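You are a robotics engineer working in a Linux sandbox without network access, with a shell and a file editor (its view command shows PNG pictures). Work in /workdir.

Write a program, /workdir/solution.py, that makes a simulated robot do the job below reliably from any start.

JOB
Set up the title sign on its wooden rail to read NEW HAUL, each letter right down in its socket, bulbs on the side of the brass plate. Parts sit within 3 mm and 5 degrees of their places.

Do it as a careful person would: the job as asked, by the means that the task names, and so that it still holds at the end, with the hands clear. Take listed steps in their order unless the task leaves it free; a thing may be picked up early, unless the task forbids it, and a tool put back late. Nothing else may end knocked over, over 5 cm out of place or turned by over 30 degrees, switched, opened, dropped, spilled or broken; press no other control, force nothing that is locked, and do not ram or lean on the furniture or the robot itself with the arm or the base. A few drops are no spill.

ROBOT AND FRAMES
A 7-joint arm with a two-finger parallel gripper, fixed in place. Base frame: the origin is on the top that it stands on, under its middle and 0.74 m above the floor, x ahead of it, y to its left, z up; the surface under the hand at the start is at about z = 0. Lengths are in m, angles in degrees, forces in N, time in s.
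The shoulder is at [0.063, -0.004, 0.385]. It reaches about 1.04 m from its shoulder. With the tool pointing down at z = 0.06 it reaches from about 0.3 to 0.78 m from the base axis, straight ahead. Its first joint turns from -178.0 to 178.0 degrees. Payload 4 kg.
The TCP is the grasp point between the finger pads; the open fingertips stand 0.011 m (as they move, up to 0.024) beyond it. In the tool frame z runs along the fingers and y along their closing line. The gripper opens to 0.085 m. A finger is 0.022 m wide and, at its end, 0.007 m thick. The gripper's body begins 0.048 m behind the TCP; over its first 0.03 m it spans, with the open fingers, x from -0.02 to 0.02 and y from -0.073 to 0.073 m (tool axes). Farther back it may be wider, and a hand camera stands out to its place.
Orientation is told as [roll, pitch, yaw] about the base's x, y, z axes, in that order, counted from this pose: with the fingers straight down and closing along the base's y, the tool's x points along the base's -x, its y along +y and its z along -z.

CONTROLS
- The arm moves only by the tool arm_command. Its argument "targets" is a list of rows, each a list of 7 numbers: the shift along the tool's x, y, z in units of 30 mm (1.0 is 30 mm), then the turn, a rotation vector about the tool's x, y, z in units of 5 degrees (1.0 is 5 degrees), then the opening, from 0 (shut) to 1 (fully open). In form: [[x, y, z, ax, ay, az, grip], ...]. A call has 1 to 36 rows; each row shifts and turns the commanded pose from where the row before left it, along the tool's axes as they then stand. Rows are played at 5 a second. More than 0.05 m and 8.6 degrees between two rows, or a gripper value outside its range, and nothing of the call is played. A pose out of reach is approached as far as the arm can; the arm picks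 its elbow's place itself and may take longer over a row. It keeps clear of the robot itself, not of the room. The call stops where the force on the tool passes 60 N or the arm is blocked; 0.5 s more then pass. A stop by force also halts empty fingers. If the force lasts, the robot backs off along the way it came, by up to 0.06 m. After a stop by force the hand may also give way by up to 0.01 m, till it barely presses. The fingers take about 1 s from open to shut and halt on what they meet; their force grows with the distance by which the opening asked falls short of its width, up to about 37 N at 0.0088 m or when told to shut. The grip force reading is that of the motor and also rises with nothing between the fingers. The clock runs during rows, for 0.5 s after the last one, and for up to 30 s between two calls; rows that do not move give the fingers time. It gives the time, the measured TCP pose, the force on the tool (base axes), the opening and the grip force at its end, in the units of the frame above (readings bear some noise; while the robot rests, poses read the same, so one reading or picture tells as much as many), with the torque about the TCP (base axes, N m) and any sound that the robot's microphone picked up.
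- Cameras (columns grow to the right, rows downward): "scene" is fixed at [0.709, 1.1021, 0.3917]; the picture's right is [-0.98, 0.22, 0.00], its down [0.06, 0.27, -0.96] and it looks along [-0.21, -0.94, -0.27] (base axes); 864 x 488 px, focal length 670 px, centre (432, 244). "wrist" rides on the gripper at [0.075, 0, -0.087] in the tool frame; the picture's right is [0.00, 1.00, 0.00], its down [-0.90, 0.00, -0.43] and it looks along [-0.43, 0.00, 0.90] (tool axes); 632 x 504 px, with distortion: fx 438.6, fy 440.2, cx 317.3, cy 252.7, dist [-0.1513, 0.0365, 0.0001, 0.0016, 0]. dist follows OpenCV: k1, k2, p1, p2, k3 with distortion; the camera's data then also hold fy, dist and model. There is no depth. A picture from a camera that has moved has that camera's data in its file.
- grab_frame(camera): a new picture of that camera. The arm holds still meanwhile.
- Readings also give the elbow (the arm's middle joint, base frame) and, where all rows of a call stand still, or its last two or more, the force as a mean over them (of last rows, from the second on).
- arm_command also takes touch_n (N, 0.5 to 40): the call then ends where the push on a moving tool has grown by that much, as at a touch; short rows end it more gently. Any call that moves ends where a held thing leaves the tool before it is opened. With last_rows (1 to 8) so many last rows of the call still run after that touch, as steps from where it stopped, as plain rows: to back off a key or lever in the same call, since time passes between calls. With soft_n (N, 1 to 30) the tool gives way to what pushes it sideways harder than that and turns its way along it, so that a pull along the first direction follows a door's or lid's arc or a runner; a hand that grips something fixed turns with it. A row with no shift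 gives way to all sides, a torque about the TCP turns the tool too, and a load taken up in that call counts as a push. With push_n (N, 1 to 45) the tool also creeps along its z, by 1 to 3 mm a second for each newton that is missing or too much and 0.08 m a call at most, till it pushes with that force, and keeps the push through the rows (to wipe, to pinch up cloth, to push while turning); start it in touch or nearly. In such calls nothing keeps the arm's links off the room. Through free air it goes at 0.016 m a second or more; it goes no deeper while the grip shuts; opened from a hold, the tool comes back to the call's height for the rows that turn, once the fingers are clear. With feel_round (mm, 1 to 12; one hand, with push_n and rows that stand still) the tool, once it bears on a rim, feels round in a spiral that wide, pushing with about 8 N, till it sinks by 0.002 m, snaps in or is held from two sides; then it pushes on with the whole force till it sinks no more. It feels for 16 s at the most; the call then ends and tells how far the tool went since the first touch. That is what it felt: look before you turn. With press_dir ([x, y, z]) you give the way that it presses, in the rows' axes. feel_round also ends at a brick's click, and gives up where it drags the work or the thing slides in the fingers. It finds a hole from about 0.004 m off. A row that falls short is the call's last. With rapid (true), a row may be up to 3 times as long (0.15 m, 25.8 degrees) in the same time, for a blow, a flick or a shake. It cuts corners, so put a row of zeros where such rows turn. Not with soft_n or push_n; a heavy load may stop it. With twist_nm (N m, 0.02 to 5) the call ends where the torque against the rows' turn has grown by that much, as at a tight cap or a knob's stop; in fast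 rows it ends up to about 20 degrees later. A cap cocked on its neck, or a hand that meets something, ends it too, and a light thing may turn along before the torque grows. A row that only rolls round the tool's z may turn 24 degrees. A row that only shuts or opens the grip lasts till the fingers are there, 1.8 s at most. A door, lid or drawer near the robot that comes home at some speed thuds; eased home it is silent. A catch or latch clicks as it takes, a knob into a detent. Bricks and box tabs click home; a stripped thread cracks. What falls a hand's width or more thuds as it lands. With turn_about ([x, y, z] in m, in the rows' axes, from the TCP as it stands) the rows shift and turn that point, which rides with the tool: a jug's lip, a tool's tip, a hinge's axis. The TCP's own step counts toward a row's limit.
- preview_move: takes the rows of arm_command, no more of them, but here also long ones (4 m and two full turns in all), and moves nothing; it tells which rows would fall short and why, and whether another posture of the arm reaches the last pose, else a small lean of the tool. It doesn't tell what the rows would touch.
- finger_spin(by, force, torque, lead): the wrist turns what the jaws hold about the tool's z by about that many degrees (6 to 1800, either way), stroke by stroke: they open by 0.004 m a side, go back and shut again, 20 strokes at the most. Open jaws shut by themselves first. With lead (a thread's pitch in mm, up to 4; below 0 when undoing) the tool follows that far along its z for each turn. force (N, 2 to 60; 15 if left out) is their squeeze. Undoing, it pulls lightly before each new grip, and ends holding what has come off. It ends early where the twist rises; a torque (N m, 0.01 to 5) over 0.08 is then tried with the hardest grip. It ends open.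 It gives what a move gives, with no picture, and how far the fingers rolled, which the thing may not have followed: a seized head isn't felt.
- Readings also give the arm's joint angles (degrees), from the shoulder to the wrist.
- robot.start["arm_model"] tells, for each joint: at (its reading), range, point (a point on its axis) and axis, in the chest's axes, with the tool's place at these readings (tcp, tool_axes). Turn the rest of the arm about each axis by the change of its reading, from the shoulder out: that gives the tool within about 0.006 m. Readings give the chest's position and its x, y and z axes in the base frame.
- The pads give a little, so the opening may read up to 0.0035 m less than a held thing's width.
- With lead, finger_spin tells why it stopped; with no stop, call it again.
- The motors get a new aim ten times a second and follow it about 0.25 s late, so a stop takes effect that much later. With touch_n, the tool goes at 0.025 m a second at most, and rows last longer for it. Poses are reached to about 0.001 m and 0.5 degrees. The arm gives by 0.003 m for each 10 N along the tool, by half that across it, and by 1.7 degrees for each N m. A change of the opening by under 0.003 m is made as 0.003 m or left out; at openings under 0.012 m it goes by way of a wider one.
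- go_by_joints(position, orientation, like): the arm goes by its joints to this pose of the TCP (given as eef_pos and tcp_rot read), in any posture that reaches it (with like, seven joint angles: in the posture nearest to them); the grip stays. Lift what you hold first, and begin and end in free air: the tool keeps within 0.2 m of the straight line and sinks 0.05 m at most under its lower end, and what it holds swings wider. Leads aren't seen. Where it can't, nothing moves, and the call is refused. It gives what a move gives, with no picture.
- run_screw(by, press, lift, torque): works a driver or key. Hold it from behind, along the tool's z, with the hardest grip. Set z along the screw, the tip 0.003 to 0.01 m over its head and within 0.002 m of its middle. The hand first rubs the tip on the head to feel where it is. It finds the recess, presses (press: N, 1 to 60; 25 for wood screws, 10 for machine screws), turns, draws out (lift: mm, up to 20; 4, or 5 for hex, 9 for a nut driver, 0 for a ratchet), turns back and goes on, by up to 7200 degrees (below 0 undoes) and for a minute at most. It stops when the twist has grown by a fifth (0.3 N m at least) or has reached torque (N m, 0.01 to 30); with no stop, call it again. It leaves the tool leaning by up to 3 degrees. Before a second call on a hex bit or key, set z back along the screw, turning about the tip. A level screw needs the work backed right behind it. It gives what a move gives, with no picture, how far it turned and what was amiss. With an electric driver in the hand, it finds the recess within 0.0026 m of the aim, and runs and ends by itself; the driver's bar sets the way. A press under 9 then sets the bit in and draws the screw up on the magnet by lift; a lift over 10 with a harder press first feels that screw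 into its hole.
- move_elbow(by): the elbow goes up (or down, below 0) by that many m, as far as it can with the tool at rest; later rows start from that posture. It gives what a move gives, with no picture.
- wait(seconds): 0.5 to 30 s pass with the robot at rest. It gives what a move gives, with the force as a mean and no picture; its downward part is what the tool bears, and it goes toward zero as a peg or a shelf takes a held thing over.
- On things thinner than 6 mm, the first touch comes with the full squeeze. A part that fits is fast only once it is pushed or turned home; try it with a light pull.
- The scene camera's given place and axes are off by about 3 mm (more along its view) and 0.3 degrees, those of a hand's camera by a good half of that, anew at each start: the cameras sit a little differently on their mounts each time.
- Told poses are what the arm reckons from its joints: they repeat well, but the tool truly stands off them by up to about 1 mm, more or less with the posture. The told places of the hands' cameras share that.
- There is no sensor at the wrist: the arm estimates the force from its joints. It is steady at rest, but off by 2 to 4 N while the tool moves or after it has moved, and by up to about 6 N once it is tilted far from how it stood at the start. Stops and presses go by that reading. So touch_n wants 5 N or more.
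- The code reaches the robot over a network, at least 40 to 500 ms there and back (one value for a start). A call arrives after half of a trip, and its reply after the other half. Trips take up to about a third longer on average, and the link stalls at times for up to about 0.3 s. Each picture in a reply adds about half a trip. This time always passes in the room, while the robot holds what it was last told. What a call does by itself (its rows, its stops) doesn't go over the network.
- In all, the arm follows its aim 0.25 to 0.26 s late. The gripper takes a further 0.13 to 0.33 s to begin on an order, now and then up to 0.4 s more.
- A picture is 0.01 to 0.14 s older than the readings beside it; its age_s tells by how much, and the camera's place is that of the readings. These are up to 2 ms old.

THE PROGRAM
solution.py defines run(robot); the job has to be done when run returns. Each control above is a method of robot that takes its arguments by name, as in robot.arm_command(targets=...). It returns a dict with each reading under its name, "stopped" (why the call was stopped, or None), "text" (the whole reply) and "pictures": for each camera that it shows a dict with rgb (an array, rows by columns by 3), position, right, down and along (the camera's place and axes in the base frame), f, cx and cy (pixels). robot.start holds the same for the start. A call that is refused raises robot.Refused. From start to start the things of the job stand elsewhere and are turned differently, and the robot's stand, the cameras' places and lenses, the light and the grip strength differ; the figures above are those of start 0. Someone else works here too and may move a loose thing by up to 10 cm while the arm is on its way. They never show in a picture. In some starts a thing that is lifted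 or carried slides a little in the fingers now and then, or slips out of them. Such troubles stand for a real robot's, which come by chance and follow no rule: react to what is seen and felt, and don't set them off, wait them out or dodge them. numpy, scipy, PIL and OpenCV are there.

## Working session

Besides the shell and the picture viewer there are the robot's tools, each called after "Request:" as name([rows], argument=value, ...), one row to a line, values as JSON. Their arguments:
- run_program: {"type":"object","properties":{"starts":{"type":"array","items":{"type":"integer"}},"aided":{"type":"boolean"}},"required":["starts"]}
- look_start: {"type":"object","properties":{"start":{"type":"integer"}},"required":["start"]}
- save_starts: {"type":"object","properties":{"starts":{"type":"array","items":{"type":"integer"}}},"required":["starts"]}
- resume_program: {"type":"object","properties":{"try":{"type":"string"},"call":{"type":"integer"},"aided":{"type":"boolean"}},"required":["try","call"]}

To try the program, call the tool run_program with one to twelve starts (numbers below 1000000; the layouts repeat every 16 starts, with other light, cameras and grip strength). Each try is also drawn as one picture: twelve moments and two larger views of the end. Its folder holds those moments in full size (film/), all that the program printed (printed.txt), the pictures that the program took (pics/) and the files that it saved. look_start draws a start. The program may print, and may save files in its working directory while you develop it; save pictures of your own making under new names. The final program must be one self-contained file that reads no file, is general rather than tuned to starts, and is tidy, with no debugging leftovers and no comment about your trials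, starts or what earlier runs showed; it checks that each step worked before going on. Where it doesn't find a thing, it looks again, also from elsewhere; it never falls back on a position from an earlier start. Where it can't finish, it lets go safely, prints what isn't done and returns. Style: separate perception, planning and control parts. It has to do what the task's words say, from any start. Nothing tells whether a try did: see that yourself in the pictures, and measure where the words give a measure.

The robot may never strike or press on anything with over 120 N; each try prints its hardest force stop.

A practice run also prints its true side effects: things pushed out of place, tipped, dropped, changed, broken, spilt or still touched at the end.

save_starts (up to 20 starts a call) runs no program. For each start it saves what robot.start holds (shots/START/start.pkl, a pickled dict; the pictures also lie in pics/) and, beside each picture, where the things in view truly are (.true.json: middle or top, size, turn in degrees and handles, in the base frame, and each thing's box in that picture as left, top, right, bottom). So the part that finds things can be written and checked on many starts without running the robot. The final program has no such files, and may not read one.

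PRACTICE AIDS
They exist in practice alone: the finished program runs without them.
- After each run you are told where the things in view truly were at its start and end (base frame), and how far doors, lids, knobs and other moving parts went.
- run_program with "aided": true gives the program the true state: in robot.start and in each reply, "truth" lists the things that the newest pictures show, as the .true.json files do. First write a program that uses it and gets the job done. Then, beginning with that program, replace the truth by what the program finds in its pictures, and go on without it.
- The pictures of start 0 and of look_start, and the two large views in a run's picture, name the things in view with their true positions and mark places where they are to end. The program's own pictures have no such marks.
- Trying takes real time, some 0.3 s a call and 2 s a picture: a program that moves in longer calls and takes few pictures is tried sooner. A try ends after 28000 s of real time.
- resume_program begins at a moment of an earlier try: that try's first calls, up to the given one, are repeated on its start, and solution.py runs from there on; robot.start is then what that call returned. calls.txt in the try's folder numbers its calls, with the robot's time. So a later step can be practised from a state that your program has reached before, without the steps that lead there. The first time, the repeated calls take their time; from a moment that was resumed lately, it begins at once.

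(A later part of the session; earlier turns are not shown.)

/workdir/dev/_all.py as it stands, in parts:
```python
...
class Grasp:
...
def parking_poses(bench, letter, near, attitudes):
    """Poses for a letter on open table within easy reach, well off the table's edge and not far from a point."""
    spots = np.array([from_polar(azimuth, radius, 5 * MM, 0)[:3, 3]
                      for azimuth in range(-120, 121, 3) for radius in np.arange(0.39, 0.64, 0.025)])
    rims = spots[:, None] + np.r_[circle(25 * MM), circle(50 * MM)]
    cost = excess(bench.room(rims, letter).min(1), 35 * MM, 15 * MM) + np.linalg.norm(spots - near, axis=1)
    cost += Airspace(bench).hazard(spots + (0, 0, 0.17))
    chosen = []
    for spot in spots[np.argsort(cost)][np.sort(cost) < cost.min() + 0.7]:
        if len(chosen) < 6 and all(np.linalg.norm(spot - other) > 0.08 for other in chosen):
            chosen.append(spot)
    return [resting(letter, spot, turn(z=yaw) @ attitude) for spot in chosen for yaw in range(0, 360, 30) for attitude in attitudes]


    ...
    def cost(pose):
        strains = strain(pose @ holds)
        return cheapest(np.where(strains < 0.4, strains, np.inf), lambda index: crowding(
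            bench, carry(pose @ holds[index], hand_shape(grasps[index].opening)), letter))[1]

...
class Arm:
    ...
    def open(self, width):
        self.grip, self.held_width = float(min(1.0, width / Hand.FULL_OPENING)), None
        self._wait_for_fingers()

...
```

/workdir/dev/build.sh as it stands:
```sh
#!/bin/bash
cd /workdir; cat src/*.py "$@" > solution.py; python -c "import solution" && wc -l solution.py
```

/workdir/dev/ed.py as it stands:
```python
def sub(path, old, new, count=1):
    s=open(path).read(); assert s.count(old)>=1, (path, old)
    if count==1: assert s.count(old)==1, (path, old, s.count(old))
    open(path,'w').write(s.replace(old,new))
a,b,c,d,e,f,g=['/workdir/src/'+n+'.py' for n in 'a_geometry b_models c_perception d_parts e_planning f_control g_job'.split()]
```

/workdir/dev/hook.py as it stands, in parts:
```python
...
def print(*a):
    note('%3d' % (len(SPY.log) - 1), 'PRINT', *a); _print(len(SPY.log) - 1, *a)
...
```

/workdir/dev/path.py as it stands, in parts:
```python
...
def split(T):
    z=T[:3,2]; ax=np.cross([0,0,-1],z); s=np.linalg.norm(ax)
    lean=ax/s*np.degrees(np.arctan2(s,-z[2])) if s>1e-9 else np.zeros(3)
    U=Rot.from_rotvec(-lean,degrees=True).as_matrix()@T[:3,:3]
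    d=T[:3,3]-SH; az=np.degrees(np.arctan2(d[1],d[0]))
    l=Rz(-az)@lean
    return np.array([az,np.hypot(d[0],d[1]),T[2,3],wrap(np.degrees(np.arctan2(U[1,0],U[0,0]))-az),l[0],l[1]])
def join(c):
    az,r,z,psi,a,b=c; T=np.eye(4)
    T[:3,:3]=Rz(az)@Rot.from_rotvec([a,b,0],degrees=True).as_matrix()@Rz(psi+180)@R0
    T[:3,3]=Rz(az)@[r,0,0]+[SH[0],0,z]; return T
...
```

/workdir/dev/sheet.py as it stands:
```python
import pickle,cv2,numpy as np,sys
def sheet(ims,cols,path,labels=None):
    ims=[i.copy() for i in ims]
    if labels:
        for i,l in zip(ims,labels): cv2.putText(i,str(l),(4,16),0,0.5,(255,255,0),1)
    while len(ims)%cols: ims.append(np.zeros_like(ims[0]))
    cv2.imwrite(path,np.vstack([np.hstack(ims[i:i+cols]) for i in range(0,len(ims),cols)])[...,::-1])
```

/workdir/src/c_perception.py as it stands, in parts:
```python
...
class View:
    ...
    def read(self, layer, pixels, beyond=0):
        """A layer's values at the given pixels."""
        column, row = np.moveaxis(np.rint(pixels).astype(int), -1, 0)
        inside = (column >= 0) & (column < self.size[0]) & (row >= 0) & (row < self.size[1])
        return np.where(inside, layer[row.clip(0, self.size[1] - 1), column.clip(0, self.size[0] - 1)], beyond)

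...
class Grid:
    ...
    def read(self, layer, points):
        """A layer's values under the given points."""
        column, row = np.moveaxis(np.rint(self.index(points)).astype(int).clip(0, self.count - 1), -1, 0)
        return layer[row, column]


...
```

```bash
cd /workdir && cat dev/t22.py && cat dev/hook.py && ls runs | tail -30 && cat dev/slips.py && cat dev/story.py
```

```text
from lib import *
def bench_from(run):
    L,V=load(run,lambda t:t=='survey'); V=V[:3]; c=np.array([.55,.15,0]); st={l:find_standing(l,V) for l in WORD}; sc=[(l,s.pose) for l,s in st.items() if s]
    rail=find_rail(V,c,sc); b=Bench(Clutter(rail[:3,3]))
    for v in V: b.clutter.carve(v)
    b.note(RAIL,levelled(rail))
    for l,p in sc: b.note(l,levelled(p))
    return b
if __name__=='__main__':
  ims=[]; Z=3
  for run in sys.argv[1:]:
    b=bench_from(run); g=b.clutter.grid
    im=cv2.resize(np.uint8(200-(b.tops()/0.1).clip(0,1)*140),None,fx=Z,fy=Z,interpolation=cv2.INTER_NEAREST)[...,None].repeat(3,2)
    px=lambda p:np.int32((g.index(p)+.5)*Z)
    for p in parking_poses(b,WORD[5],np.array([.45,.43,0]),FACES_DOWN[:1])[::12]: cv2.circle(im,px(p[:3,3]),6,(255,255,255),2)
    for l in WORD:
        if l not in b.poses: continue
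        t=plan_transfer(b,l,[]); P=b.poses.pop(l); hold=t.grasp.hold; sh=np.r_[hand_shape(0.018),carry(inverse(hold),l.surface)]
        start=shift(z=.04)@P@hold
        goal=plan_standoff(b,b.seat(l)@plan_entry(b,l,hold,0).low@hold,sh) if t.seating else shift(z=.035)@t.goal@hold
        t0=time.time(); r=plan_route(b,start,to_polar(start)[3],goal,sh,True); dt=time.time()-t0
        fine=in_steps(start,[*r,goal],(0.005,2)); room=min(b.room(carry(p,sh)).min() for p in in_steps(r[0],r[1:],(0.005,2)))
        print(run,l.name,t.seating,'z',[int(p[2,3]*1e3) for p in r[::2]],'goal %.0f'%(goal[2,3]*1e3),'room %.0f'%(room*1e3),'exp %.1f'%Airspace(b).exposure([start,*r,goal]),'%.1fs'%dt)
        for p in fine: k=np.clip((p[2,3]-.08)/.1,0,1); cv2.circle(im,px(p[:3,3]),2,(int(255*k),int(160*(1-k)),0),-1)
        b.note(l,b.seat(l))
    ims.append(im[::-1][120:680,120:680].copy())
  sheet(ims,3,'v/a.png')


# ---- development hook: logs every call ----
import pickle, time, traceback, sys
class Spy:
    def __init__(self, robot):
        self.r = robot; self.start = robot.start; self.Refused = robot.Refused; self.log = [robot.start]
    def __getattr__(self, name):
        f = getattr(self.r, name)
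        def call(**k):
            r = f(**k)
            fr = sys._getframe(1); names = []
            while fr:
                if fr.f_code.co_name in ('pick', 'park', 'insert', 'survey', 'search', 'inspect', 'aim', 'let_go', 'go', 'move', 'rise', 'open', 'shut'): names.append(fr.f_code.co_name)
                fr = fr.f_back
            r['tag'] = '/'.join(names[::-1]); r['call'] = name; r['args'] = k
            self.log.append(r); return r
        return call
NOTES = []
def note(*a): NOTES.append(' '.join(str(x) for x in a))
def _wrap(name, show):
    f = globals()[name]
    def g(*a, **k):
        r = f(*a, **k)
        note('%3d' % (len(SPY.log) - 1), name, show(r, *a)); return r
    globals()[name] = g
_U = np.array([1e3, 1e3, 1e3, 1, 1, 1])
def _f(v): return '[' + ' '.join('%.1f' % x for x in v) + ']'
def _s(s): return 'None' if s is None else 'ov %.2f sup %.2f shown %.1f bulbs %.0f lead %.0f at %s' % (s.overlap, s.support, s.shown, s.bulbs, s.lead, _f(offset(np.eye(4), s.pose) * _U))
for _n in ('find_standing', 'find_fallen', 'find_at_socket'): _wrap(_n, lambda r, l, *a: l.name + ' ' + _s(r))
_wrap('track_letter', lambda r, l, p, *a: l.name + ' ' + _s(r) + ' moved ' + _f(offset(p, r.pose) * _U))
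_wrap('find_held', lambda r, l, v, p, *a: l.name + ' ov %.2f sup %.2f' % (r.overlap, r.support) + ' moved ' + _f(offset(p, r.pose) * _U))
_wrap('refit_rail', lambda r, p, *a: 'sup %.2f moved ' % r[1] + _f(offset(p, r[0]) * _U))
_wrap('plan_transfer', lambda t, b, l, *a: l.name + (' NONE' if t.grasp is None else ' seat %s cost %.1f hold %s roll %.0f open %.0f' % (t.seating, t.cost, _f(offset(DOWN, t.grasp.hold) * _U), apart(t.grasp.hold, t.grasp.approach)[1], t.grasp.opening * 1e3)))
_print = print
def print(*a):
    note('%3d' % (len(SPY.log) - 1), 'PRINT', *a); _print(len(SPY.log) - 1, *a)
_run = run
def run(robot):
    global SPY
    SPY = Spy(robot)
    try:
        _run(SPY)
    except Exception:
        _print(traceback.format_exc())
    _print('calls', len(SPY.log), 'clock', [r['clock'] for r in SPY.log if 'clock' in r][-1], 'cpu %.0f' % time.process_time())
    open('notes.txt', 'w').write('\n'.join(NOTES) + '\n')
    pickle.dump(SPY.log, open('log.pkl', 'wb'))
_wrap('is_down', lambda r, s, p: ('yes ' if r else 'NO ') + _f(offset(s, p) * _U))
_wrap('best_transfer', lambda t, b, l, goals, *a: l.name + ' goals %d cost %.2f' % (len(goals), t.cost))
_wrap('plan_put', lambda r, b, l, *a: l.name + (' None' if r is None else ' seat' if r[1] else ' stand' if is_upright(r[0]) else ' lay'))
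013_start11
013_start14
013_start20
013_start22
013_start24
013_start25
013_start29
013_start31
014_start16
014_start17
014_start18
014_start19
015_start17
015_start18
015_start21
015_start23
016_start26
016_start27
016_start28
017_start26
017_start28
017_start30
018_start36
018_start37
018_start38
018_start39
018_start40
018_start41
018_start42
018_start43
from lib import *
# every hold: grasp width, duration, path length, how it ended
rows=[]
for run in sys.argv[1:]:
    L=pickle.load(open(f'runs/{run}/log.pkl','rb')); held=None; out=[]
    for i,r in enumerate(L[1:],1):
        if 'eef_pos' not in r: continue
        if r['tag'].endswith('shut') and r['gripper_width']>0.012: held=dict(t=r['clock'],w=r['gripper_width'],p=np.array(r['eef_pos']),d=0,F=r['grip_force'],z0=r['eef_pos'][2]); last=held['p']
        elif held:
            p=np.array(r['eef_pos']); held['d']+=np.linalg.norm(p-last); last=p
            drop=r['gripper_width']<held['w']-0.006
            if drop or r['tag'].endswith('open'):
                out.append('%s%.0f:%.0fs'%('X' if drop else '',held['w']*1e3,r['clock']-held['t'])+(' z%.0f d%.0f %s|'%((p[2]-held['z0'])*1e3,held['d']*1e3,r['tag'].replace('insert','i').replace('park','p')+('/w' if r['call']=='wait' else '')) if drop else '')); F=held['F']; held=None
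    print(run,'F%.0f'%F,' '.join(out))
import sys,re
run=sys.argv[1]; a,b=(int(sys.argv[2]),int(sys.argv[3])) if len(sys.argv)>3 else (0,9999); out=[]
for line in open(f'runs/{run}/notes.txt'):
    w=line.split(); n=int(w[0])
    if not a<=n<=b: continue
    if w[1]=='plan_transfer':
        if w[3]=='NONE': out.append(f'\n{n} {w[2]} none')
        else: out.append(f'\n{n} {w[2]} {"seat" if w[4]=="True" else "park"} c{w[6]} o{w[-1]}')
    elif w[1]=='plan_put' and w[3]!='seat': out.append('>'+w[3])
    elif w[1]=='plan_drag': out.append('drag '+' '.join(w[3:6]))
    elif w[1]=='PRINT': out.append(f'!{n} '+' '.join(w[3:])[:22])
    elif w[1] in('track_letter','find_held'):
        m=[float(x) for x in re.findall(r'moved \[(.*)\]',line)[0].split()]; d=sum(x*x for x in m[:3])**.5; r=sum(x*x for x in m[3:])**.5
        if float(w[4])<.75 or float(w[6])<.7 or d>4.5 or r>4: out.append(f'{w[1][:1] if w[1][0]=="t" else "h"}{n}({w[4]},{w[6]},{d:.0f}mm,{r:.0f}d)')
    elif w[1]=='find_fallen': out.append('F'+('-' if w[3]=='None' else f'({w[4]},{w[6]},z{w[-4]})'))
print(' '.join(out))
```

```bash
cd /workdir/dev && python - <<'E'
from ed import *
sub(e,"""    for spot in spots[np.argsort(cost)][np.sort(cost) < cost.min() + 0.7]:
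        if len(chosen) < 6 and all(np.linalg.norm(spot - other) > 0.08 for other in chosen):
            chosen.append(spot)
""","""    for spot, extra in zip(spots[np.argsort(cost)], np.sort(cost) - cost.min()):
        if len(chosen) < (6 if extra < 0.7 else 2) and all(np.linalg.norm(spot - other) > 0.06 for other in chosen):
            chosen.append(spot)
""")
E
cd /workdir && dev/build.sh dev/hook.py
```

```text
1928 solution.py
```

Request:
run_program(starts=[44,45,46,47,48,49])

```text
start 44: the program ran to its end; ended at 560 s after 267 calls; force stops 0; side effects: none; picture: runs/019_start44/film.png
truly, at the start (base frame, m): sign rail middle [0.551, 0.16, 0.015], turned -134.0 degrees; red sign letter middle [0.292, 0.099, 0.036], turned 16.0 degrees; orange sign letter middle [0.41, 0.316, 0.036], turned -90.0 degrees; yellow sign letter middle [0.678, 0.147, 0.036], turned -173.0 degrees; green sign letter middle [0.508, -0.013, 0.036], turned 16.0 degrees; teal sign letter middle [0.771, 0.256, 0.036], turned 100.0 degrees; blue sign letter middle [0.629, 0.47, 0.036], turned 11.0 degrees; purple sign letter middle [0.469, 0.25, 0.036], turned -13.0 degrees; grey sign letter middle [0.587, 0.049, 0.036], turned -130.0 degrees; sign leaflet middle [0.712, -0.038, 0.133], turned -137.0 degrees; pink sign letter middle [0.414, 0.159, 0.036], turned -120.0 degrees; microphone body middle [0.343, -0.124, 0.046], turned -135.0 degrees; shock mount middle [0.311, 0.0, 0.022], turned -135.0 degrees; microphone stem middle [0.23, -0.039, 0.023], turned -135.0 degrees
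truly, at the end (base frame, m): sign rail middle [0.551, 0.16, 0.015], turned -134.0 degrees; red sign letter middle [0.674, 0.287, 0.054], turned -134.0 degrees; orange sign letter middle [0.637, 0.248, 0.054], turned -134.0 degrees; yellow sign letter middle [0.6, 0.209, 0.054], turned -134.0 degrees; green sign letter middle [0.541, 0.149, 0.054], turned -134.0 degrees; teal sign letter middle [0.503, 0.11, 0.054], turned -134.0 degrees; blue sign letter middle [0.466, 0.072, 0.054], turned -134.0 degrees; purple sign letter middle [0.428, 0.033, 0.054], turned -134.0 degrees; pink sign letter middle [0.414, 0.159, 0.036], turned -120.0 degrees; shock mount middle [0.311, 0.0, 0.022], turned -135.0 degrees; grey sign letter middle [0.587, 0.049, 0.036], turned -130.0 degrees; microphone stem middle [0.23, -0.039, 0.023], turned -135.0 degrees; microphone body middle [0.343, -0.124, 0.046], turned -135.0 degrees; sign leaflet middle [0.712, -0.038, 0.133], turned -137.0 degrees; microphone capsule middle [0.159, -0.081, 0.009], turned -135.0 degrees
267 The sign reads NEW HAUL.
calls 268 clock 559.5 cpu 64

start 45: the program ran to its end; ended at 464 s after 258 calls; force stops 0; side effects: none; picture: runs/019_start45/film.png
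truly, at the start (base frame, m): sign rail middle [0.552, 0.148, 0.015], turned -135.0 degrees; red sign letter middle [0.329, 0.262, 0.036], turned -84.0 degrees; orange sign letter middle [0.612, 0.317, 0.036], turned 122.0 degrees; green sign letter middle [0.513, -0.013, 0.036], turned 70.0 degrees; teal sign letter middle [0.699, 0.188, 0.036], turned -144.0 degrees; blue sign letter middle [0.578, 0.496, 0.036], turned 158.0 degrees; purple sign letter middle [0.503, 0.334, 0.036], turned -134.0 degrees; pink sign letter middle [0.414, 0.159, 0.036], turned -120.0 degrees; grey sign letter middle [0.587, 0.049, 0.036], turned -130.0 degrees; shock mount middle [0.311, 0.0, 0.022], turned -135.0 degrees
truly, at the end (base frame, m): sign rail middle [0.551, 0.148, 0.015], turned -135.0 degrees; red sign letter middle [0.677, 0.273, 0.054], turned -136.0 degrees; orange sign letter middle [0.639, 0.235, 0.054], turned -135.0 degrees; yellow sign letter middle [0.6, 0.197, 0.054], turned -135.0 degrees; green sign letter middle [0.541, 0.138, 0.054], turned -135.0 degrees; teal sign letter middle [0.502, 0.1, 0.054], turned -135.0 degrees; blue sign letter middle [0.463, 0.062, 0.054], turned -135.0 degrees; purple sign letter middle [0.425, 0.023, 0.054], turned -135.0 degrees; pink sign letter middle [0.414, 0.159, 0.036], turned -120.0 degrees; shock mount middle [0.311, 0.0, 0.022], turned -135.0 degrees; grey sign letter middle [0.587, 0.049, 0.036], turned -130.0 degrees; microphone stem middle [0.23, -0.039, 0.023], turned -135.0 degrees; microphone body middle [0.343, -0.124, 0.046], turned -135.0 degrees; sign leaflet middle [0.703, -0.025, 0.133], turned -135.0 degrees
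258 The sign reads NEW HAUL.
calls 259 clock 463.8 cpu 57

start 46: the program ran to its end; ended at 414 s after 231 calls; force stops 0; side effects: none; picture: runs/019_start46/film.png
truly, at the start (base frame, m): sign rail middle [0.513, 0.142, 0.015], turned -137.0 degrees; red sign letter middle [0.29, 0.155, 0.036], turned -30.0 degrees; orange sign letter middle [0.429, 0.291, 0.036], turned -48.0 degrees; yellow sign letter middle [0.615, 0.096, 0.036], turned 63.0 degrees; green sign letter middle [0.454, -0.063, 0.036], turned 48.0 degrees; teal sign letter middle [0.662, 0.171, 0.036], turned -123.0 degrees; blue sign letter middle [0.464, 0.387, 0.036], turned 158.0 degrees; purple sign letter middle [0.466, 0.229, 0.036], turned -122.0 degrees; pink sign letter middle [0.378, 0.124, 0.036], turned -120.0 degrees
truly, at the end (base frame, m): sign rail middle [0.513, 0.142, 0.015], turned -137.0 degrees; red sign letter middle [0.644, 0.262, 0.054], turned -137.0 degrees; orange sign letter middle [0.604, 0.225, 0.054], turned -137.0 degrees; yellow sign letter middle [0.564, 0.188, 0.054], turned -138.0 degrees; green sign letter middle [0.502, 0.132, 0.054], turned -137.0 degrees; teal sign letter middle [0.462, 0.096, 0.054], turned -137.0 degrees; blue sign letter middle [0.422, 0.059, 0.054], turned -138.0 degrees; purple sign letter middle [0.383, 0.023, 0.054], turned -138.0 degrees; pink sign letter middle [0.378, 0.124, 0.036], turned -120.0 degrees; grey sign letter middle [0.552, 0.014, 0.036], turned -130.0 degrees; shock mount middle [0.276, -0.035, 0.022], turned -135.0 degrees; microphone stem middle [0.194, -0.074, 0.023], turned -135.0 degrees; microphone body middle [0.308, -0.159, 0.046], turned -135.0 degrees; sign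 leaflet middle [0.692, -0.062, 0.133], turned -142.0 degrees
231 The sign reads NEW HAUL.
calls 232 clock 413.7 cpu 52

start 47: the program ran to its end; ended at 478 s after 277 calls; force stops 0; side effects: none; picture: runs/019_start47/film.png
truly, at the start (base frame, m): sign rail middle [0.3, 0.493, 0.015], turned -91.0 degrees; red sign letter middle [0.109, 0.324, 0.036], turned 132.0 degrees; orange sign letter middle [0.229, 0.661, 0.036], turned -85.0 degrees; yellow sign letter middle [0.393, 0.529, 0.036], turned 11.0 degrees; green sign letter middle [0.387, 0.37, 0.036], turned 150.0 degrees; teal sign letter middle [0.394, 0.691, 0.036], turned -20.0 degrees; blue sign letter middle [0.136, 0.603, 0.036], turned -81.0 degrees; purple sign letter middle [0.13, 0.486, 0.036], turned 113.0 degrees; pink sign letter middle [0.18, 0.405, 0.036], turned -75.0 degrees; shock mount middle [0.22, 0.22, 0.022], turned -90.0 degrees
truly, at the end (base frame, m): sign rail middle [0.3, 0.493, 0.015], turned -91.0 degrees; red sign letter middle [0.304, 0.67, 0.054], turned -92.0 degrees; orange sign letter middle [0.303, 0.616, 0.054], turned -91.0 degrees; yellow sign letter middle [0.302, 0.561, 0.054], turned -91.0 degrees; green sign letter middle [0.3, 0.478, 0.054], turned -91.0 degrees; teal sign letter middle [0.299, 0.424, 0.054], turned -91.0 degrees; blue sign letter middle [0.297, 0.37, 0.054], turned -91.0 degrees; purple sign letter middle [0.297, 0.316, 0.054], turned -91.0 degrees; pink sign letter middle [0.18, 0.405, 0.036], turned -75.0 degrees; grey sign letter middle [0.38, 0.45, 0.036], turned -85.0 degrees; shock mount middle [0.22, 0.22, 0.022], turned -90.0 degrees; microphone stem middle [0.19, 0.135, 0.023], turned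 -90.0 degrees; microphone body middle [0.33, 0.155, 0.046], turned -90.0 degrees; sign leaflet middle [0.564, 0.533, 0.133], turned -90.0 degrees; microphone capsule middle [0.17, 0.055, 0.009], turned -90.0 degrees
truly, parts that move: light switch rocker turns from -7 (shut) to 7 (open) degrees: 7 at the start, 7 to 7 on the way, 7 at the end
218 L: it caught on the socket's rim
233 L: it caught on the socket's rim
248 L: it caught on the socket's rim
277 The sign reads NEW HAUL.
calls 278 clock 477.5 cpu 56

start 48: the program ran to its end; ended at 2048 s after 975 calls; force stops 0; side effects: none; picture: runs/019_start48/film.png
truly, at the start (base frame, m): sign rail middle [0.644, 0.265, 0.015], turned -138.0 degrees; red sign letter middle [0.364, 0.189, 0.036], turned 31.0 degrees; orange sign letter middle [0.563, 0.314, 0.036], turned -138.0 degrees; yellow sign letter middle [0.712, 0.215, 0.036], turned -107.0 degrees; green sign letter middle [0.557, 0.036, 0.036], turned -41.0 degrees; teal sign letter middle [0.777, 0.273, 0.036], turned 34.0 degrees; blue sign letter middle [0.541, 0.424, 0.036], turned -29.0 degrees; purple sign letter middle [0.506, 0.351, 0.036], turned 114.0 degrees; light switch rocker middle [0.626, -0.343, 0.403], turned to 7.0 degrees (shut -7.0, open 7.0); microphone body middle [0.414, -0.053, 0.046], turned -135.0 degrees; microphone leaflet middle [0.48, -0.31, 0.133], turned -135.0 degrees; shock mount middle [0.382, 0.071, 0.022], turned -135.0 degrees; microphone base middle [0.292, -0.123, 0.016], turned -135.0 degrees; microphone stem middle [0.301, 0.032, 0.023], turned -135.0 degrees; grey sign letter middle [0.658, 0.12, 0.036], turned -130.0 degrees; pop filter post middle [0.219, -0.233, 0.071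], turned -135.0 degrees
truly, at the end (base frame, m): sign rail middle [0.644, 0.265, 0.015], turned -138.0 degrees; red sign letter middle [0.775, 0.384, 0.054], turned -138.0 degrees; orange sign letter middle [0.735, 0.348, 0.054], turned -138.0 degrees; yellow sign letter middle [0.695, 0.311, 0.054], turned -138.0 degrees; green sign letter middle [0.633, 0.255, 0.054], turned -138.0 degrees; teal sign letter middle [0.593, 0.218, 0.054], turned -138.0 degrees; blue sign letter middle [0.553, 0.182, 0.054], turned -138.0 degrees; purple sign letter middle [0.513, 0.146, 0.054], turned -138.0 degrees; pink sign letter middle [0.484, 0.23, 0.036], turned -120.0 degrees; grey sign letter middle [0.658, 0.12, 0.036], turned -130.0 degrees; shock mount middle [0.382, 0.071, 0.022], turned -135.0 degrees; microphone stem middle [0.301, 0.032, 0.023], turned -135.0 degrees; microphone body middle [0.414, -0.053, 0.046], turned -135.0 degrees; sign leaflet middle [0.838, 0.073, 0.133], turned -130.0 degrees
truly, parts that move: light switch rocker turns from -7 (shut) to 7 (open) degrees: 7 at the start, 7 to 7 on the way, 7 at the end
152 A: it slipped out of the fingers
303 A: it is not where it was
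564 L: it slipped out of the fingers
587 L: it is not where it was
859 A: it slipped out of the fingers
975 The sign reads NEW HAUL.
calls 976 clock 2048.4 cpu 505

start 49: the program ran to its end; ended at 560 s after 297 calls; force stops 0; side effects: none; picture: runs/019_start49/film.png
truly, at the start (base frame, m): sign rail middle [0.555, 0.151, 0.015], turned -135.0 degrees; red sign letter middle [0.313, 0.197, 0.036], turned 31.0 degrees; orange sign letter middle [0.395, 0.283, 0.036], turned 8.0 degrees; yellow sign letter middle [0.661, 0.096, 0.036], turned 107.0 degrees; green sign letter middle [0.518, -0.004, 0.036], turned -168.0 degrees; teal sign letter middle [0.779, 0.318, 0.036], turned 97.0 degrees; blue sign letter middle [0.655, 0.409, 0.036], turned 20.0 degrees; purple sign letter middle [0.534, 0.288, 0.036], turned -176.0 degrees; light switch rocker middle [0.555, -0.414, 0.403], turned to 7.0 degrees (shut -7.0, open 7.0); microphone leaflet middle [0.409, -0.381, 0.133], turned -135.0 degrees; microphone body middle [0.343, -0.124, 0.046], turned -135.0 degrees; grey sign letter middle [0.587, 0.049, 0.036], turned -130.0 degrees; shock mount middle [0.311, 0.0, 0.022], turned -135.0 degrees; microphone base middle [0.222, -0.193, 0.016], turned -135.0 degrees
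truly, at the end (base frame, m): sign rail middle [0.555, 0.151, 0.015], turned -135.0 degrees; red sign letter middle [0.681, 0.275, 0.054], turned -135.0 degrees; orange sign letter middle [0.642, 0.237, 0.054], turned -135.0 degrees; yellow sign letter middle [0.604, 0.199, 0.054], turned -135.0 degrees; green sign letter middle [0.544, 0.14, 0.054], turned -135.0 degrees; teal sign letter middle [0.505, 0.102, 0.054], turned -135.0 degrees; blue sign letter middle [0.467, 0.064, 0.054], turned -135.0 degrees; purple sign letter middle [0.43, 0.026, 0.054], turned -135.0 degrees; pink sign letter middle [0.414, 0.159, 0.036], turned -120.0 degrees; shock mount middle [0.312, 0.001, 0.022], turned -135.0 degrees; grey sign letter middle [0.587, 0.049, 0.036], turned -130.0 degrees; microphone stem middle [0.23, -0.039, 0.023], turned -135.0 degrees; microphone body middle [0.343, -0.124, 0.046], turned -135.0 degrees; microphone capsule middle [0.159, -0.081, 0.009], turned -135.0 degrees
truly, parts that move: light switch rocker turns from -7 (shut) to 7 (open) degrees: 7 at the start, 7 to 7 on the way, 7 at the end
238 L: it slipped out of the fingers
297 The sign reads NEW HAUL.
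calls 298 clock 560.2 cpu 76
```

```bash
cd /workdir && python dev/story.py 019_start48; echo; python dev/story.py 019_start47; awk '$1>=195 && $1<=265' runs/019_start47/notes.txt | cut -c1-170
```

```text
10 N seat c1.6 o40 
38 E seat c1.2 o40 
67 W seat c0.1 o40 F(1.00,0.98,z-3.4) 
108 H seat c0.0 o40 
135 A seat c0.9 o40 !152 it slipped out of the  F(0.97,0.96,z25.4) 
172 A park c2.2 o40 h185(0.97,0.86,6mm,3d) >lay F(0.97,0.91,z24.4) 
204 A park c1.0 o42 h219(0.99,0.97,5mm,5d) >lay F(0.96,0.91,z25.3) 
236 A park c1.0 o42 h250(0.99,0.97,4mm,4d) >lay F(0.96,0.93,z25.1) 
267 A park c1.0 o42 >lay F(0.95,0.92,z25.3) 
299 A park c1.0 o42 !303 it is not where it was F(0.95,0.88,z24.9) 
322 A park c1.0 o42 >lay F(0.95,0.88,z25.5) 
353 A park c1.0 o42 >lay F(0.94,0.86,z25.0) 
384 A park c1.0 o42 >lay F(0.95,0.90,z24.2) 
416 A park c1.0 o42 h430(1.00,0.85,18mm,11d) >lay F(0.96,0.90,z24.6) 
450 A park c1.0 o42 >lay F(0.98,0.85,z25.0) 
484 A park c1.0 o42 >lay F(0.95,0.95,z-2.8) 
516 U seat c0.1 o40 
545 L seat c0.3 o40 h561(0.98,0.80,25mm,18d) !564 it slipped out of the  F(0.99,0.85,z21.5) 
583 L park c1.0 o42 !587 it is not where it was F(0.99,0.87,z21.4) 
606 L park c1.0 o42 h620(1.00,0.77,5mm,3d) >lay F(0.99,0.89,z21.8) 
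637 L park c1.6 o42 h650(1.00,0.99,9mm,10d) >lay F(0.99,0.88,z22.1) 
671 L park c1.5 o42 >stand 
692 L seat c0.3 o40 h711(0.99,0.94,4mm,5d) F(0.97,0.86,z25.4) 
744 A park c1.0 o42 >lay F(0.98,0.89,z25.2) 
776 A park c1.0 o42 >lay F(0.98,0.89,z25.0) 
810 A park c1.0 o42 >lay F(0.98,0.86,z24.9) 
842 A park c1.0 o42 h856(1.00,0.95,11mm,32d) >lay !859 it slipped out of the  F(0.97,0.90,z10.6) 
878 A park c0.9 o68 >lay F(0.95,0.89,z10.8) 
909 A park c0.9 o68 >stand 
933 A seat c0.1 o40 !975 sign reads NEW HAUL.


10 N seat c0.6 o40 t14(1.00,0.94,7mm,0d) t17(1.00,0.87,5mm,0d) h23(0.91,0.90,5mm,0d) 
40 E seat c0.4 o40 t45(1.00,0.91,5mm,1d) t48(1.00,0.92,5mm,0d) h54(0.93,0.96,5mm,0d) 
70 W seat c0.2 o40 t78(0.87,0.85,5mm,0d) h84(0.94,0.91,5mm,0d) 
99 H seat c0.0 o40 t105(1.00,0.98,6mm,1d) t108(1.00,0.94,5mm,0d) h114(0.99,0.87,6mm,1d) 
130 A seat c2.4 o40 h144(0.98,0.97,6mm,1d) 
160 U seat c0.1 o40 t165(1.00,1.00,6mm,0d) t168(1.00,0.97,6mm,0d) h174(0.96,0.89,6mm,1d) 
189 L seat c0.6 o40 t198(1.00,0.96,6mm,0d) h204(0.94,0.94,6mm,1d) !218 it caught on the socke !233 it caught on the socke !248 it caught on the socke !277 sign reads NEW HAUL.
195 track_letter L ov 1.00 sup 0.92 shown 0.6 bulbs 0 lead 0 at [132.4 485.3 -2.9 -0.0 -0.1 113.3] moved [-1.0 0.4 -2.9 -0.0 -0.0 -2.2]
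198 track_letter L ov 1.00 sup 0.96 shown 0.6 bulbs 0 lead 0 at [132.3 484.5 -5.6 -0.1 0.0 113.3] moved [-0.7 0.3 -5.6 -0.0 0.1 0.0]
204 find_held L ov 0.94 sup 0.94 moved [0.3 -1.2 -6.0 0.0 -0.7 0.5]
204 plan_put L seat
209 find_held L ov 0.98 sup 0.71 moved [-3.0 1.6 -0.4 -0.0 3.4 0.0]
209 refit_rail sup 0.85 moved [1.1 0.0 -0.5 0.0 0.0 -0.2]
212 find_held L ov 1.00 sup 0.94 moved [3.7 -0.1 1.4 -0.1 -3.4 0.1]
212 refit_rail sup 0.76 moved [-0.4 0.4 0.2 0.0 -0.2 -0.1]
218 find_held L ov 1.00 sup 0.90 moved [0.2 0.1 -0.0 0.0 -0.2 0.0]
218 is_down NO [0.1 0.9 -5.2 0.2 -0.0 0.1]
218 PRINT L: it caught on the socket's rim
219 plan_put L seat
224 find_held L ov 1.00 sup 0.85 moved [-0.2 -0.2 0.0 -0.0 0.1 -0.0]
224 refit_rail sup 0.75 moved [-0.5 1.8 -2.6 0.0 0.1 -0.4]
227 find_held L ov 1.00 sup 0.90 moved [-0.1 0.0 0.1 0.0 0.1 -0.0]
227 refit_rail sup 0.70 moved [0.2 -0.1 -1.0 -0.0 -0.2 0.4]
233 find_held L ov 1.00 sup 0.94 moved [0.0 0.1 -0.6 -0.0 -0.7 -0.1]
233 is_down NO [0.2 -0.4 -5.1 0.0 -0.9 -0.2]
233 PRINT L: it caught on the socket's rim
234 plan_put L seat
239 find_held L ov 1.00 sup 0.87 moved [0.6 -0.1 -1.1 0.0 -1.2 -0.2]
239 refit_rail sup 0.69 moved [0.7 0.3 -0.3 0.0 0.0 0.0]
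242 find_held L ov 1.00 sup 0.88 moved [-0.5 -0.2 2.1 -0.1 2.2 0.1]
242 refit_rail sup 0.81 moved [-0.6 -0.3 -0.7 0.0 -0.2 0.0]
248 find_held L ov 1.00 sup 0.89 moved [0.7 0.0 -1.9 -0.1 -2.0 -0.0]
248 is_down NO [1.1 -0.2 -6.3 -0.0 -2.0 0.1]
248 PRINT L: it caught on the socket's rim
249 plan_put L seat
254 find_held L ov 1.00 sup 0.87 moved [-0.5 0.2 0.1 0.0 0.3 0.0]
254 refit_rail sup 0.85 moved [-0.2 -0.6 -2.6 0.0 0.1 -0.0]
257 find_held L ov 1.00 sup 0.92 moved [-0.5 0.2 1.3 0.0 2.3 0.1]
257 refit_rail sup 0.74 moved [0.1 0.5 -1.1 0.0 -0.2 0.1]
263 find_held L ov 1.00 sup 0.93 moved [-0.4 -0.1 -0.1 -0.0 0.3 -0.0]
263 is_down yes [-0.9 -0.3 -4.7 0.0 0.7 0.1]
```

```bash
cd /workdir && awk '$1>=170 && $1<=270' runs/019_start48/notes.txt | grep -v "find_standing\|refit_rail\|find_at_socket" | cut -c1-190; python - <<'E'
import re,glob,numpy as np
for run in sorted(glob.glob('runs/01[5-9]_start*')):
    try: T=open(run+'/notes.txt').read().splitlines()
    except: continue
    z=[float(re.findall(r'at \[(.*?)\]',l)[0].split()[2]) for l in T if 'track_letter' in l and abs(float(re.findall(r'at \[(.*?)\]',l)[0].split()[3]))<2 and abs(float(re.findall(r'at \[(.*?)\]',l)[0].split()[4]))<2]
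    d=[(l.split()[2],float(re.findall(r'\[(.*?)\]',l)[0].split()[2])) for l in T if 'is_down' in l and 0]
    hd=[]
    for a,b in zip(T,T[1:]):
        if 'find_held' in a and 'is_down' in b: hd.append(b.split()[2][0]+'%.0f'%float(re.findall(r'\[(.*?)\]',b)[0].split()[2]))
    print(run[5:],'z %.1f+-%.1f'%(np.mean(z[1::2]),np.std(z[1::2])),' '.join(hd))
E
```

```text
172 find_fallen A ov 0.97 sup 0.96 shown 1.7 bulbs 5 lead 6 at [589.6 405.3 25.4 -84.1 -80.3 -62.1]
172 is_down NO [-121.0 -139.6 9.6 41.9 -100.9 30.7]
172 best_transfer A goals 1 cost inf
172 best_transfer A goals 48 cost inf
172 best_transfer A goals 58 cost 2.24
172 plan_transfer A seat False cost 2.2 hold [19.5 0.0 -51.4 -142.8 -0.0 109.6] roll 0 open 40
176 track_letter A ov 1.00 sup 0.98 shown 0.6 bulbs 0 lead 0 at [589.8 405.0 26.9 -84.1 -80.2 -61.8] moved [-1.2 0.1 0.1 0.2 -0.1 0.2]
179 track_letter A ov 1.00 sup 0.96 shown 0.7 bulbs 0 lead 0 at [589.9 404.7 27.3 -85.1 -81.9 -60.9] moved [-0.8 0.2 -0.1 0.1 -1.8 -0.4]
185 find_held A ov 0.97 sup 0.86 moved [-5.2 1.5 1.8 0.5 3.0 0.1]
185 plan_put A lay
189 find_held A ov 0.87 sup 0.88 moved [1.3 -1.0 -0.3 -0.2 -2.0 -0.0]
204 find_fallen A ov 0.97 sup 0.91 shown 2.0 bulbs 7 lead 12 at [390.9 452.9 24.4 127.6 -34.2 94.2]
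204 is_down NO [-6.9 -308.5 8.1 -66.3 -90.9 -49.0]
204 best_transfer A goals 1 cost inf
204 best_transfer A goals 72 cost inf
204 best_transfer A goals 92 cost 1.00
204 plan_transfer A seat False cost 1.0 hold [21.5 -0.0 -6.5 -155.9 -0.0 90.0] roll 0 open 42
210 track_letter A ov 1.00 sup 0.81 shown 0.5 bulbs 0 lead 0 at [391.5 452.8 28.4 129.0 -35.1 92.8] moved [0.6 -0.2 0.4 -0.1 -1.5 0.4]
213 track_letter A ov 1.00 sup 0.93 shown 0.6 bulbs 0 lead 0 at [391.7 452.4 25.5 127.6 -34.2 94.3] moved [-3.9 0.3 1.7 0.1 1.6 -0.4]
219 find_held A ov 0.99 sup 0.97 moved [-4.7 -0.0 0.5 0.2 4.6 0.1]
219 plan_put A lay
222 find_held A ov 0.99 sup 0.97 moved [0.1 0.2 -0.1 -0.0 0.1 -0.0]
236 find_fallen A ov 0.96 sup 0.91 shown 2.0 bulbs 7 lead 14 at [371.9 321.6 25.3 105.3 -62.3 77.7]
236 is_down NO [94.3 -223.7 9.7 -92.9 -73.5 -68.4]
236 best_transfer A goals 1 cost inf
236 best_transfer A goals 72 cost 2.55
236 best_transfer A goals 96 cost 1.00
236 plan_transfer A seat False cost 1.0 hold [21.5 -0.0 -6.5 -155.9 -0.0 90.0] roll 0 open 42
241 track_letter A ov 1.00 sup 0.81 shown 0.5 bulbs 0 lead 0 at [372.1 321.4 28.2 106.5 -63.6 76.8] moved [0.2 -0.1 0.2 0.0 -1.6 0.5]
244 track_letter A ov 1.00 sup 0.94 shown 0.6 bulbs 0 lead 0 at [372.2 321.0 26.0 105.7 -62.0 77.6] moved [-3.5 0.1 1.6 0.2 1.4 -0.7]
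250 find_held A ov 0.99 sup 0.97 moved [-4.2 -0.3 0.5 0.1 4.1 -0.1]
250 plan_put A lay
253 find_held A ov 0.99 sup 0.98 moved [0.0 -0.2 0.1 0.0 0.1 0.0]
267 find_fallen A ov 0.96 sup 0.93 shown 2.0 bulbs 6 lead 12 at [371.7 322.7 25.1 105.6 -62.0 77.9]
267 is_down NO [93.7 -224.7 9.4 -92.6 -73.8 -68.2]
267 best_transfer A goals 1 cost inf
267 best_transfer A goals 72 cost 2.57
267 best_transfer A goals 96 cost 1.00
267 plan_transfer A seat False cost 1.0 hold [21.5 -0.0 -6.5 -155.9 -0.0 90.0] roll 0 open 42
015_start17 z -1.2+-0.3 y-1 y-1 y-0 y-0 y-0 y-2 y-0
015_start18 z 1.3+-8.5 y-0 y1 y0 y-0 y-2 y0 y0
015_start21 z -2.2+-0.4 y-0 y-0 y-0 y-1 y-1 y0 y0
015_start23 z -0.3+-0.1 y-0 y-0 y-0 y-0 y-2 y1 y-2
016_start26 z 1.1+-0.4 y-0 y0 y-0 y-0 y-0 y1
016_start27 z -1.1+-0.3 y-0 y0 y-0 y-0 y-1 y2 y-0 y-0
016_start28 z -2.1+-0.6 y-1 y-0 y-0 y-2 y-0 N12 y0 y-1 N9 N7 y-3 y-0 y-0
017_start26 z 2.1+-4.4 y-1 y-0 y-0 y0 y1 y1 y-0 y1
017_start28 z -2.7+-0.3 y-0 y-0 y-0 y-1 y-2 y-0 y-1
017_start30 z 0.6+-5.1 y0 y-1 y-1 N12 N12 N12 y-0 y-1 y1 y0 y-3
018_start36 z -1.5+-0.3 y-1 y-0 y1 y1 y-1 y0 y1
018_start37 z 0.5+-0.3 y-0 y-0 y0 y-0 y-2 y1 y1
018_start38 z -1.2+-0.3 y-1 y-0 y0 y-1 y-1 y0 y0
018_start39 z 0.1+-0.2 y-0 y-0 y-0 N10 N11 N11 y-1 y-1 y0 y1
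018_start40 z -0.7+-0.3 y-0 y-0 y1 y-1 y-2 y1 y-0
018_start41 z 0.7+-0.3 y0 y0 y0 y0 y-0 y-0
018_start42 z -1.6+-0.7 y-0 N3 y1 y-1 y-1 y-1 y-0 y1
018_start43 z -2.6+-0.3 y-0 y-0 y-0 y-0 y-1 y-0 y-1
019_start44 z -1.0+-0.2 y-1 y-0 y-0 y-0 y-1 y1 y-0
019_start45 z 0.6+-0.3 y-0 y0 y-0 y-1 y0 y1 y1
019_start46 z -0.4+-0.3 y0 y0 y-0 y-0 y0 y1 y0
019_start47 z -5.1+-0.7 y-0 y-0 y-0 y-1 y-1 y-1 N-5 N-5 N-6 y-5
019_start48 z -2.4+-0.4 y-0 y0 y-0 y-1 y-1 y-0 y-1
019_start49 z -1.5+-0.3 y-0 y-1 y-0 y-1 y-1 y-1 y-1
```

```bash
cd /workdir && cat dev/lib.py && cat dev/t19.py && awk '$1>=580 && $1<=700 || $1>=872 && $1<=935' runs/019_start48/notes.txt | grep "best_tr\|plan_\|find_fallen" | cut -c1-150
```

```text
import sys,pickle,json,glob,time,os
sys.path.insert(0,'dev')
from sheet import sheet
_src=''.join(open(f).read() for f in sorted(glob.glob('/workdir/src/*.py')))
open('/workdir/dev/_all.py','w').write(_src)
from _all import *
np.set_printoptions(precision=3,suppress=True,linewidth=200)
def tool_of(r):
    T=np.eye(4); T[:3,:3]=Rotation.from_euler('xyz',r['tcp_rot'],degrees=True).as_matrix()@np.diag([-1.,1,-1]); T[:3,3]=r['eef_pos']; return T
def load(run,pick=lambda t:True):
    L=pickle.load(open(f'runs/{run}/log.pkl','rb')); out=[]; last=L[0]
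    for r in L[1:]:
        if 'eef_pos' in r: last=r
        if r.get('pictures') and 'wrist' in r['pictures'] and pick(r.get('tag','')):
            v=View(r['pictures']['wrist'],tool_of(last),last['gripper_width']); v.tag=r.get('tag'); v.truth=r.get('truth'); v.reading=last; out.append(v)
    return L,out
PAL=np.array([(0,0,0),(200,200,200),(50,50,50),(90,50,40),(150,130,90),(255,0,0),(255,128,0),(255,255,0),(0,200,0),(0,200,200),(0,60,255),(160,0,255),(255,130,200)],np.uint8)
def u8(v,g=0.7): return (255*(v.image/255)**g).astype(np.uint8)
LET={l.colour:l for l in WORD}
def true_poses(truth):
    o={}
    for t in truth:
        n=t['name'].split()[0]
        if 'sign letter' in t['name']: o[n]=shift(t['centre'][0],t['centre'][1],t['centre'][2]-0.036)@turn(z=t['yaw'])
        if t['name']=='sign rail': o['rail']=shift(*t['centre'][:2])@turn(z=t['yaw'])
    return o
def draw(v,items,im=None,z=1):
    im=cv2.resize(u8(v),None,fx=z,fy=z,interpolation=cv2.INTER_CUBIC) if im is None else im
    for part,pose in items:
        e=part.edges; s=np.linspace(0,1,40 if part is not RAIL else 150)[:,None,None]; X=(e[:,0]+(e[:,1]-e[:,0])*s).reshape(-1,3)
        X=X[in_sight(v,part,pose,X)]; uv=np.rint((v.project(carry(pose,X))+.5)*z-.5).astype(int)
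        ok=(uv>=0).all(1)&(uv[:,0]<im.shape[1])&(uv[:,1]<im.shape[0]); im[uv[ok,1],uv[ok,0]]=(255,255,255)
        if part is not RAIL:
            for b in (v.project(carry(pose,part.bulbs[in_sight(v,part,pose,part.bulbs)]))+.5)*z-.5: cv2.circle(im,np.int32(b+.5),1,(255,0,255),-1)
    return im
from lib import *
from t13 import bench_of
import copy
rng=np.random.default_rng(int(sys.argv[1])); stats={}; BAD=[]
for s in (0,1,8,9,13,15):
    b0=bench_of(s)
    for k in range(12):
        n=rng.integers(7); l=WORD[n]; b=Bench(copy.deepcopy(b0.clutter),dict(b0.poses))
        for m in WORD[:n]: b.note(m,b.seat(m))
        b.poses.pop(l)
        while True:
            p=carry(b.poses[RAIL],(rng.uniform(-.22,.22),rng.uniform(-.12,.13),0)); f=rng.choice([1,1,1,2,2,2,3,4])
            P=resting(l,p,turn(z=rng.uniform(0,360))@FACES_DOWN[f]); pts=carry(P,np.concatenate([np.linspace(a,c,5) for a,c in l.edges]))
            r=b.room(pts).min()
            if 0<r<(0.004 if k%3 else 1): break
        b.note(l,P); txt=''; t0=time.time(); drags=0
        for step in range(7):
            t=plan_transfer(b,l,[]); tight=t.grasp is None or is_tight(b,l,t.grasp)
            d=plan_drag(b,l) if tight and not is_upright(b.poses[l]) and drags<5 else None
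            if d: drags+=1; txt+=' drag%.0f'%(np.linalg.norm(d[1])*1e3); b.note(l,shift(*d[1])@b.poses[l])
            elif t.grasp:
                txt+=' %s%s(w%.0f,%.1f)'%('seat' if t.seating else 'stand' if is_upright(t.goal) else 'lay','!' if tight else '',t.grasp.width*1e3,t.cost)
                if t.seating: break
                b.note(l,t.goal)
            else: txt+=' NONE'; BAD.append(([(p.name,q) for p,q in b.poses.items()],s,l.name)); break
        if 'NONE' in txt or '!' in txt or step>3 or '-v' in sys.argv: print(s,l.name,f,'at',np.round(carry(inverse(b.poses[RAIL]),p)[:2]*1e3),'r%.2f'%np.hypot(*p[:2]),txt,'%.0fs'%(time.time()-t0),flush=True)
        key=' '.join(x.split('(')[0].rstrip('0123456789') for x in txt.split()); stats[key]=stats.get(key,0)+1
print(stats)
pickle.dump(BAD,open('dev/bad.pkl','wb'))
583 find_fallen L ov 0.99 sup 0.85 shown 1.9 bulbs 2 lead 28 at [375.0 222.9 21.5 60.3 -77.2 58.1]
583 best_transfer L goals 1 cost inf
583 best_transfer L goals 48 cost inf
583 best_transfer L goals 40 cost 1.00
583 plan_transfer L seat False cost 1.0 hold [21.5 -0.0 -6.5 -0.0 -120.0 -0.0] roll 0 open 42
606 find_fallen L ov 0.99 sup 0.87 shown 1.9 bulbs 2 lead 27 at [374.7 222.9 21.4 60.3 -77.2 58.1]
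606 best_transfer L goals 1 cost inf
606 best_transfer L goals 60 cost inf
606 best_transfer L goals 52 cost 1.00
606 plan_transfer L seat False cost 1.0 hold [22.6 -0.0 -9.2 -142.8 -0.0 109.6] roll 0 open 42
620 plan_put L lay
637 find_fallen L ov 0.99 sup 0.89 shown 1.8 bulbs 2 lead 31 at [521.1 418.5 21.8 92.5 -53.9 89.2]
637 best_transfer L goals 1 cost inf
637 best_transfer L goals 60 cost 1.59
637 best_transfer L goals 48 cost 1.00
637 plan_transfer L seat False cost 1.6 hold [26.8 0.0 -26.8 -0.0 -45.0 -0.0] roll 0 open 42
650 plan_put L lay
671 find_fallen L ov 0.99 sup 0.88 shown 1.7 bulbs 3 lead 30 at [555.6 357.1 22.1 -47.6 -82.9 -46.0]
671 best_transfer L goals 1 cost inf
671 best_transfer L goals 60 cost 1.53
671 best_transfer L goals 50 cost 1.00
671 plan_transfer L seat False cost 1.5 hold [26.8 0.0 -26.8 -68.9 -0.0 166.3] roll 0 open 42
685 plan_put L stand
692 best_transfer L goals 1 cost 0.25
692 plan_transfer L seat True cost 0.3 hold [-12.0 0.0 -55.0 0.0 0.0 0.0] roll 0 open 40
878 find_fallen A ov 0.97 sup 0.90 shown 2.8 bulbs 0 lead 22 at [393.8 287.8 10.6 67.6 78.4 73.5]
878 best_transfer A goals 1 cost inf
878 best_transfer A goals 72 cost 2.69
878 best_transfer A goals 78 cost 0.90
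878 plan_transfer A seat False cost 0.9 hold [0.0 -14.8 -14.3 -62.6 62.6 73.3] roll 0 open 68
891 plan_put A lay
909 find_fallen A ov 0.95 sup 0.89 shown 2.7 bulbs 0 lead 23 at [356.1 278.4 10.8 54.6 94.1 88.1]
909 best_transfer A goals 1 cost inf
909 best_transfer A goals 72 cost 0.92
909 plan_transfer A seat False cost 0.9 hold [0.0 -12.0 -24.0 -35.2 -35.2 -84.9] roll 0 open 68
924 plan_put A stand
933 best_transfer A goals 1 cost 0.05
933 plan_transfer A seat True cost 0.1 hold [0.0 0.0 -55.0 -0.0 -5.0 -0.0] roll 0 open 40
```

```bash
cd /workdir && n=$(grep -m1 "is_down NO" runs/018_start39/notes.txt | awk '{print $1}'); grep -n "H: it caught" runs/018_start39/notes.txt | head; awk '/plan_transfer H/{f=1} f{print} /plan_transfer A/{exit}' runs/018_start39/notes.txt | grep -v "find_standing\|find_at_socket\|best_tr\|plan_put" | cut -c1-150 | tail -42
```

```text
167:320 PRINT H: it caught on the socket's rim
175:333 PRINT H: it caught on the socket's rim
183:346 PRINT H: it caught on the socket's rim
306 find_held H ov 0.90 sup 0.76 moved [0.2 2.8 0.9 0.2 -0.5 -0.6]
311 find_held H ov 0.81 sup 0.79 moved [0.1 1.3 -0.3 0.8 0.0 -0.8]
311 refit_rail sup 1.00 moved [0.1 -0.3 1.1 0.0 -0.1 0.0]
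314 find_held H ov 0.86 sup 0.78 moved [0.1 -0.1 -0.3 -0.0 0.1 -0.0]
314 refit_rail sup 0.99 moved [-0.3 -0.2 1.0 -0.1 -0.0 0.0]
320 find_held H ov 0.96 sup 0.76 moved [-0.2 0.3 -0.3 0.0 -0.1 -0.0]
320 is_down NO [-0.7 0.2 10.2 0.1 -0.2 0.2]
320 PRINT H: it caught on the socket's rim
324 find_held H ov 0.85 sup 0.82 moved [0.3 -0.2 -0.2 -0.0 -0.0 -0.0]
324 refit_rail sup 1.00 moved [0.5 0.1 0.7 0.0 -0.1 -0.0]
327 find_held H ov 0.86 sup 0.72 moved [-0.5 -0.1 0.3 -0.0 0.3 -0.0]
327 refit_rail sup 0.99 moved [-0.4 0.0 0.8 -0.1 -0.0 0.0]
333 find_held H ov 0.97 sup 0.76 moved [0.1 -0.1 0.1 0.0 -0.3 0.0]
333 is_down NO [-1.3 -0.3 11.0 -0.0 -0.2 -0.1]
333 PRINT H: it caught on the socket's rim
337 find_held H ov 0.84 sup 0.80 moved [-0.1 -0.1 -0.2 -0.0 0.1 -0.0]
337 refit_rail sup 1.00 moved [0.2 -0.1 1.1 0.1 -0.1 -0.0]
340 find_held H ov 0.86 sup 0.75 moved [-0.2 -0.1 0.2 -0.0 0.2 -0.0]
340 refit_rail sup 0.98 moved [-0.2 -0.1 1.0 -0.1 -0.0 -0.0]
346 find_held H ov 0.97 sup 0.76 moved [0.4 0.2 -0.3 0.0 -0.3 0.0]
346 is_down NO [-0.5 -0.3 10.6 0.1 -0.2 0.0]
346 PRINT H: it caught on the socket's rim
349 PRINT H: it slipped out of the fingers
358 refit_rail sup 0.88 moved [-0.4 -0.5 0.8 0.0 0.0 -0.9]
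358 refit_rail sup 0.89 moved [0.5 0.6 0.9 -0.0 -0.0 -0.9]
358 is_down NO [-199.0 99.0 -19.5 0.0 0.1 -72.1]
358 is_down NO [-261.1 -187.8 -18.8 0.0 -0.0 2.8]
358 is_down NO [-144.8 -182.4 -18.9 0.0 -0.0 -101.6]
368 find_fallen H ov 0.92 sup 0.80 shown 2.8 bulbs 9 lead 19 at [608.3 210.9 24.2 -19.1 -8.0 -133.8]
368 refit_rail sup 0.84 moved [-0.1 -0.9 0.2 0.2 -0.1 -0.0]
368 is_down NO [5.5 1.9 6.0 -0.1 -16.2 -0.0]
368 plan_transfer H seat True cost 0.0 hold [-6.0 0.0 -55.0 0.0 0.0 0.0] roll 0 open 40
372 track_letter H ov 1.00 sup 0.99 shown 0.7 bulbs 0 lead 0 at [609.5 210.1 24.7 -19.2 -8.1 -134.1] moved [-0.1 1.5 0.6 -0.0 -0.1 -0.3]
375 track_letter H ov 1.00 sup 0.99 shown 0.7 bulbs 0 lead 0 at [609.6 210.1 24.6 -19.4 -8.0 -134.2] moved [-0.1 0.1 -0.0 -0.1 -0.1 -0.1]
381 find_held H ov 0.96 sup 0.89 moved [-0.5 0.2 0.8 -0.5 -0.4 -0.2]
384 find_held H ov 0.84 sup 0.78 moved [0.1 -0.2 -0.4 -0.0 -0.1 -0.0]
384 refit_rail sup 1.00 moved [0.2 1.8 0.9 -0.0 -0.0 -0.1]
387 find_held H ov 0.86 sup 0.76 moved [-0.1 0.2 -0.1 0.0 -0.1 0.0]
387 refit_rail sup 0.98 moved [0.0 0.0 1.0 -0.1 -0.1 -0.0]
393 find_held H ov 0.95 sup 0.88 moved [-0.1 -0.2 0.1 0.0 0.2 -0.0]
393 is_down yes [-0.6 0.2 -1.0 0.1 0.1 0.4]
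395 plan_transfer A seat True cost 1.4 hold [0.0 0.0 -55.0 0.0 -10.0 -0.0] roll 5 open 40
```

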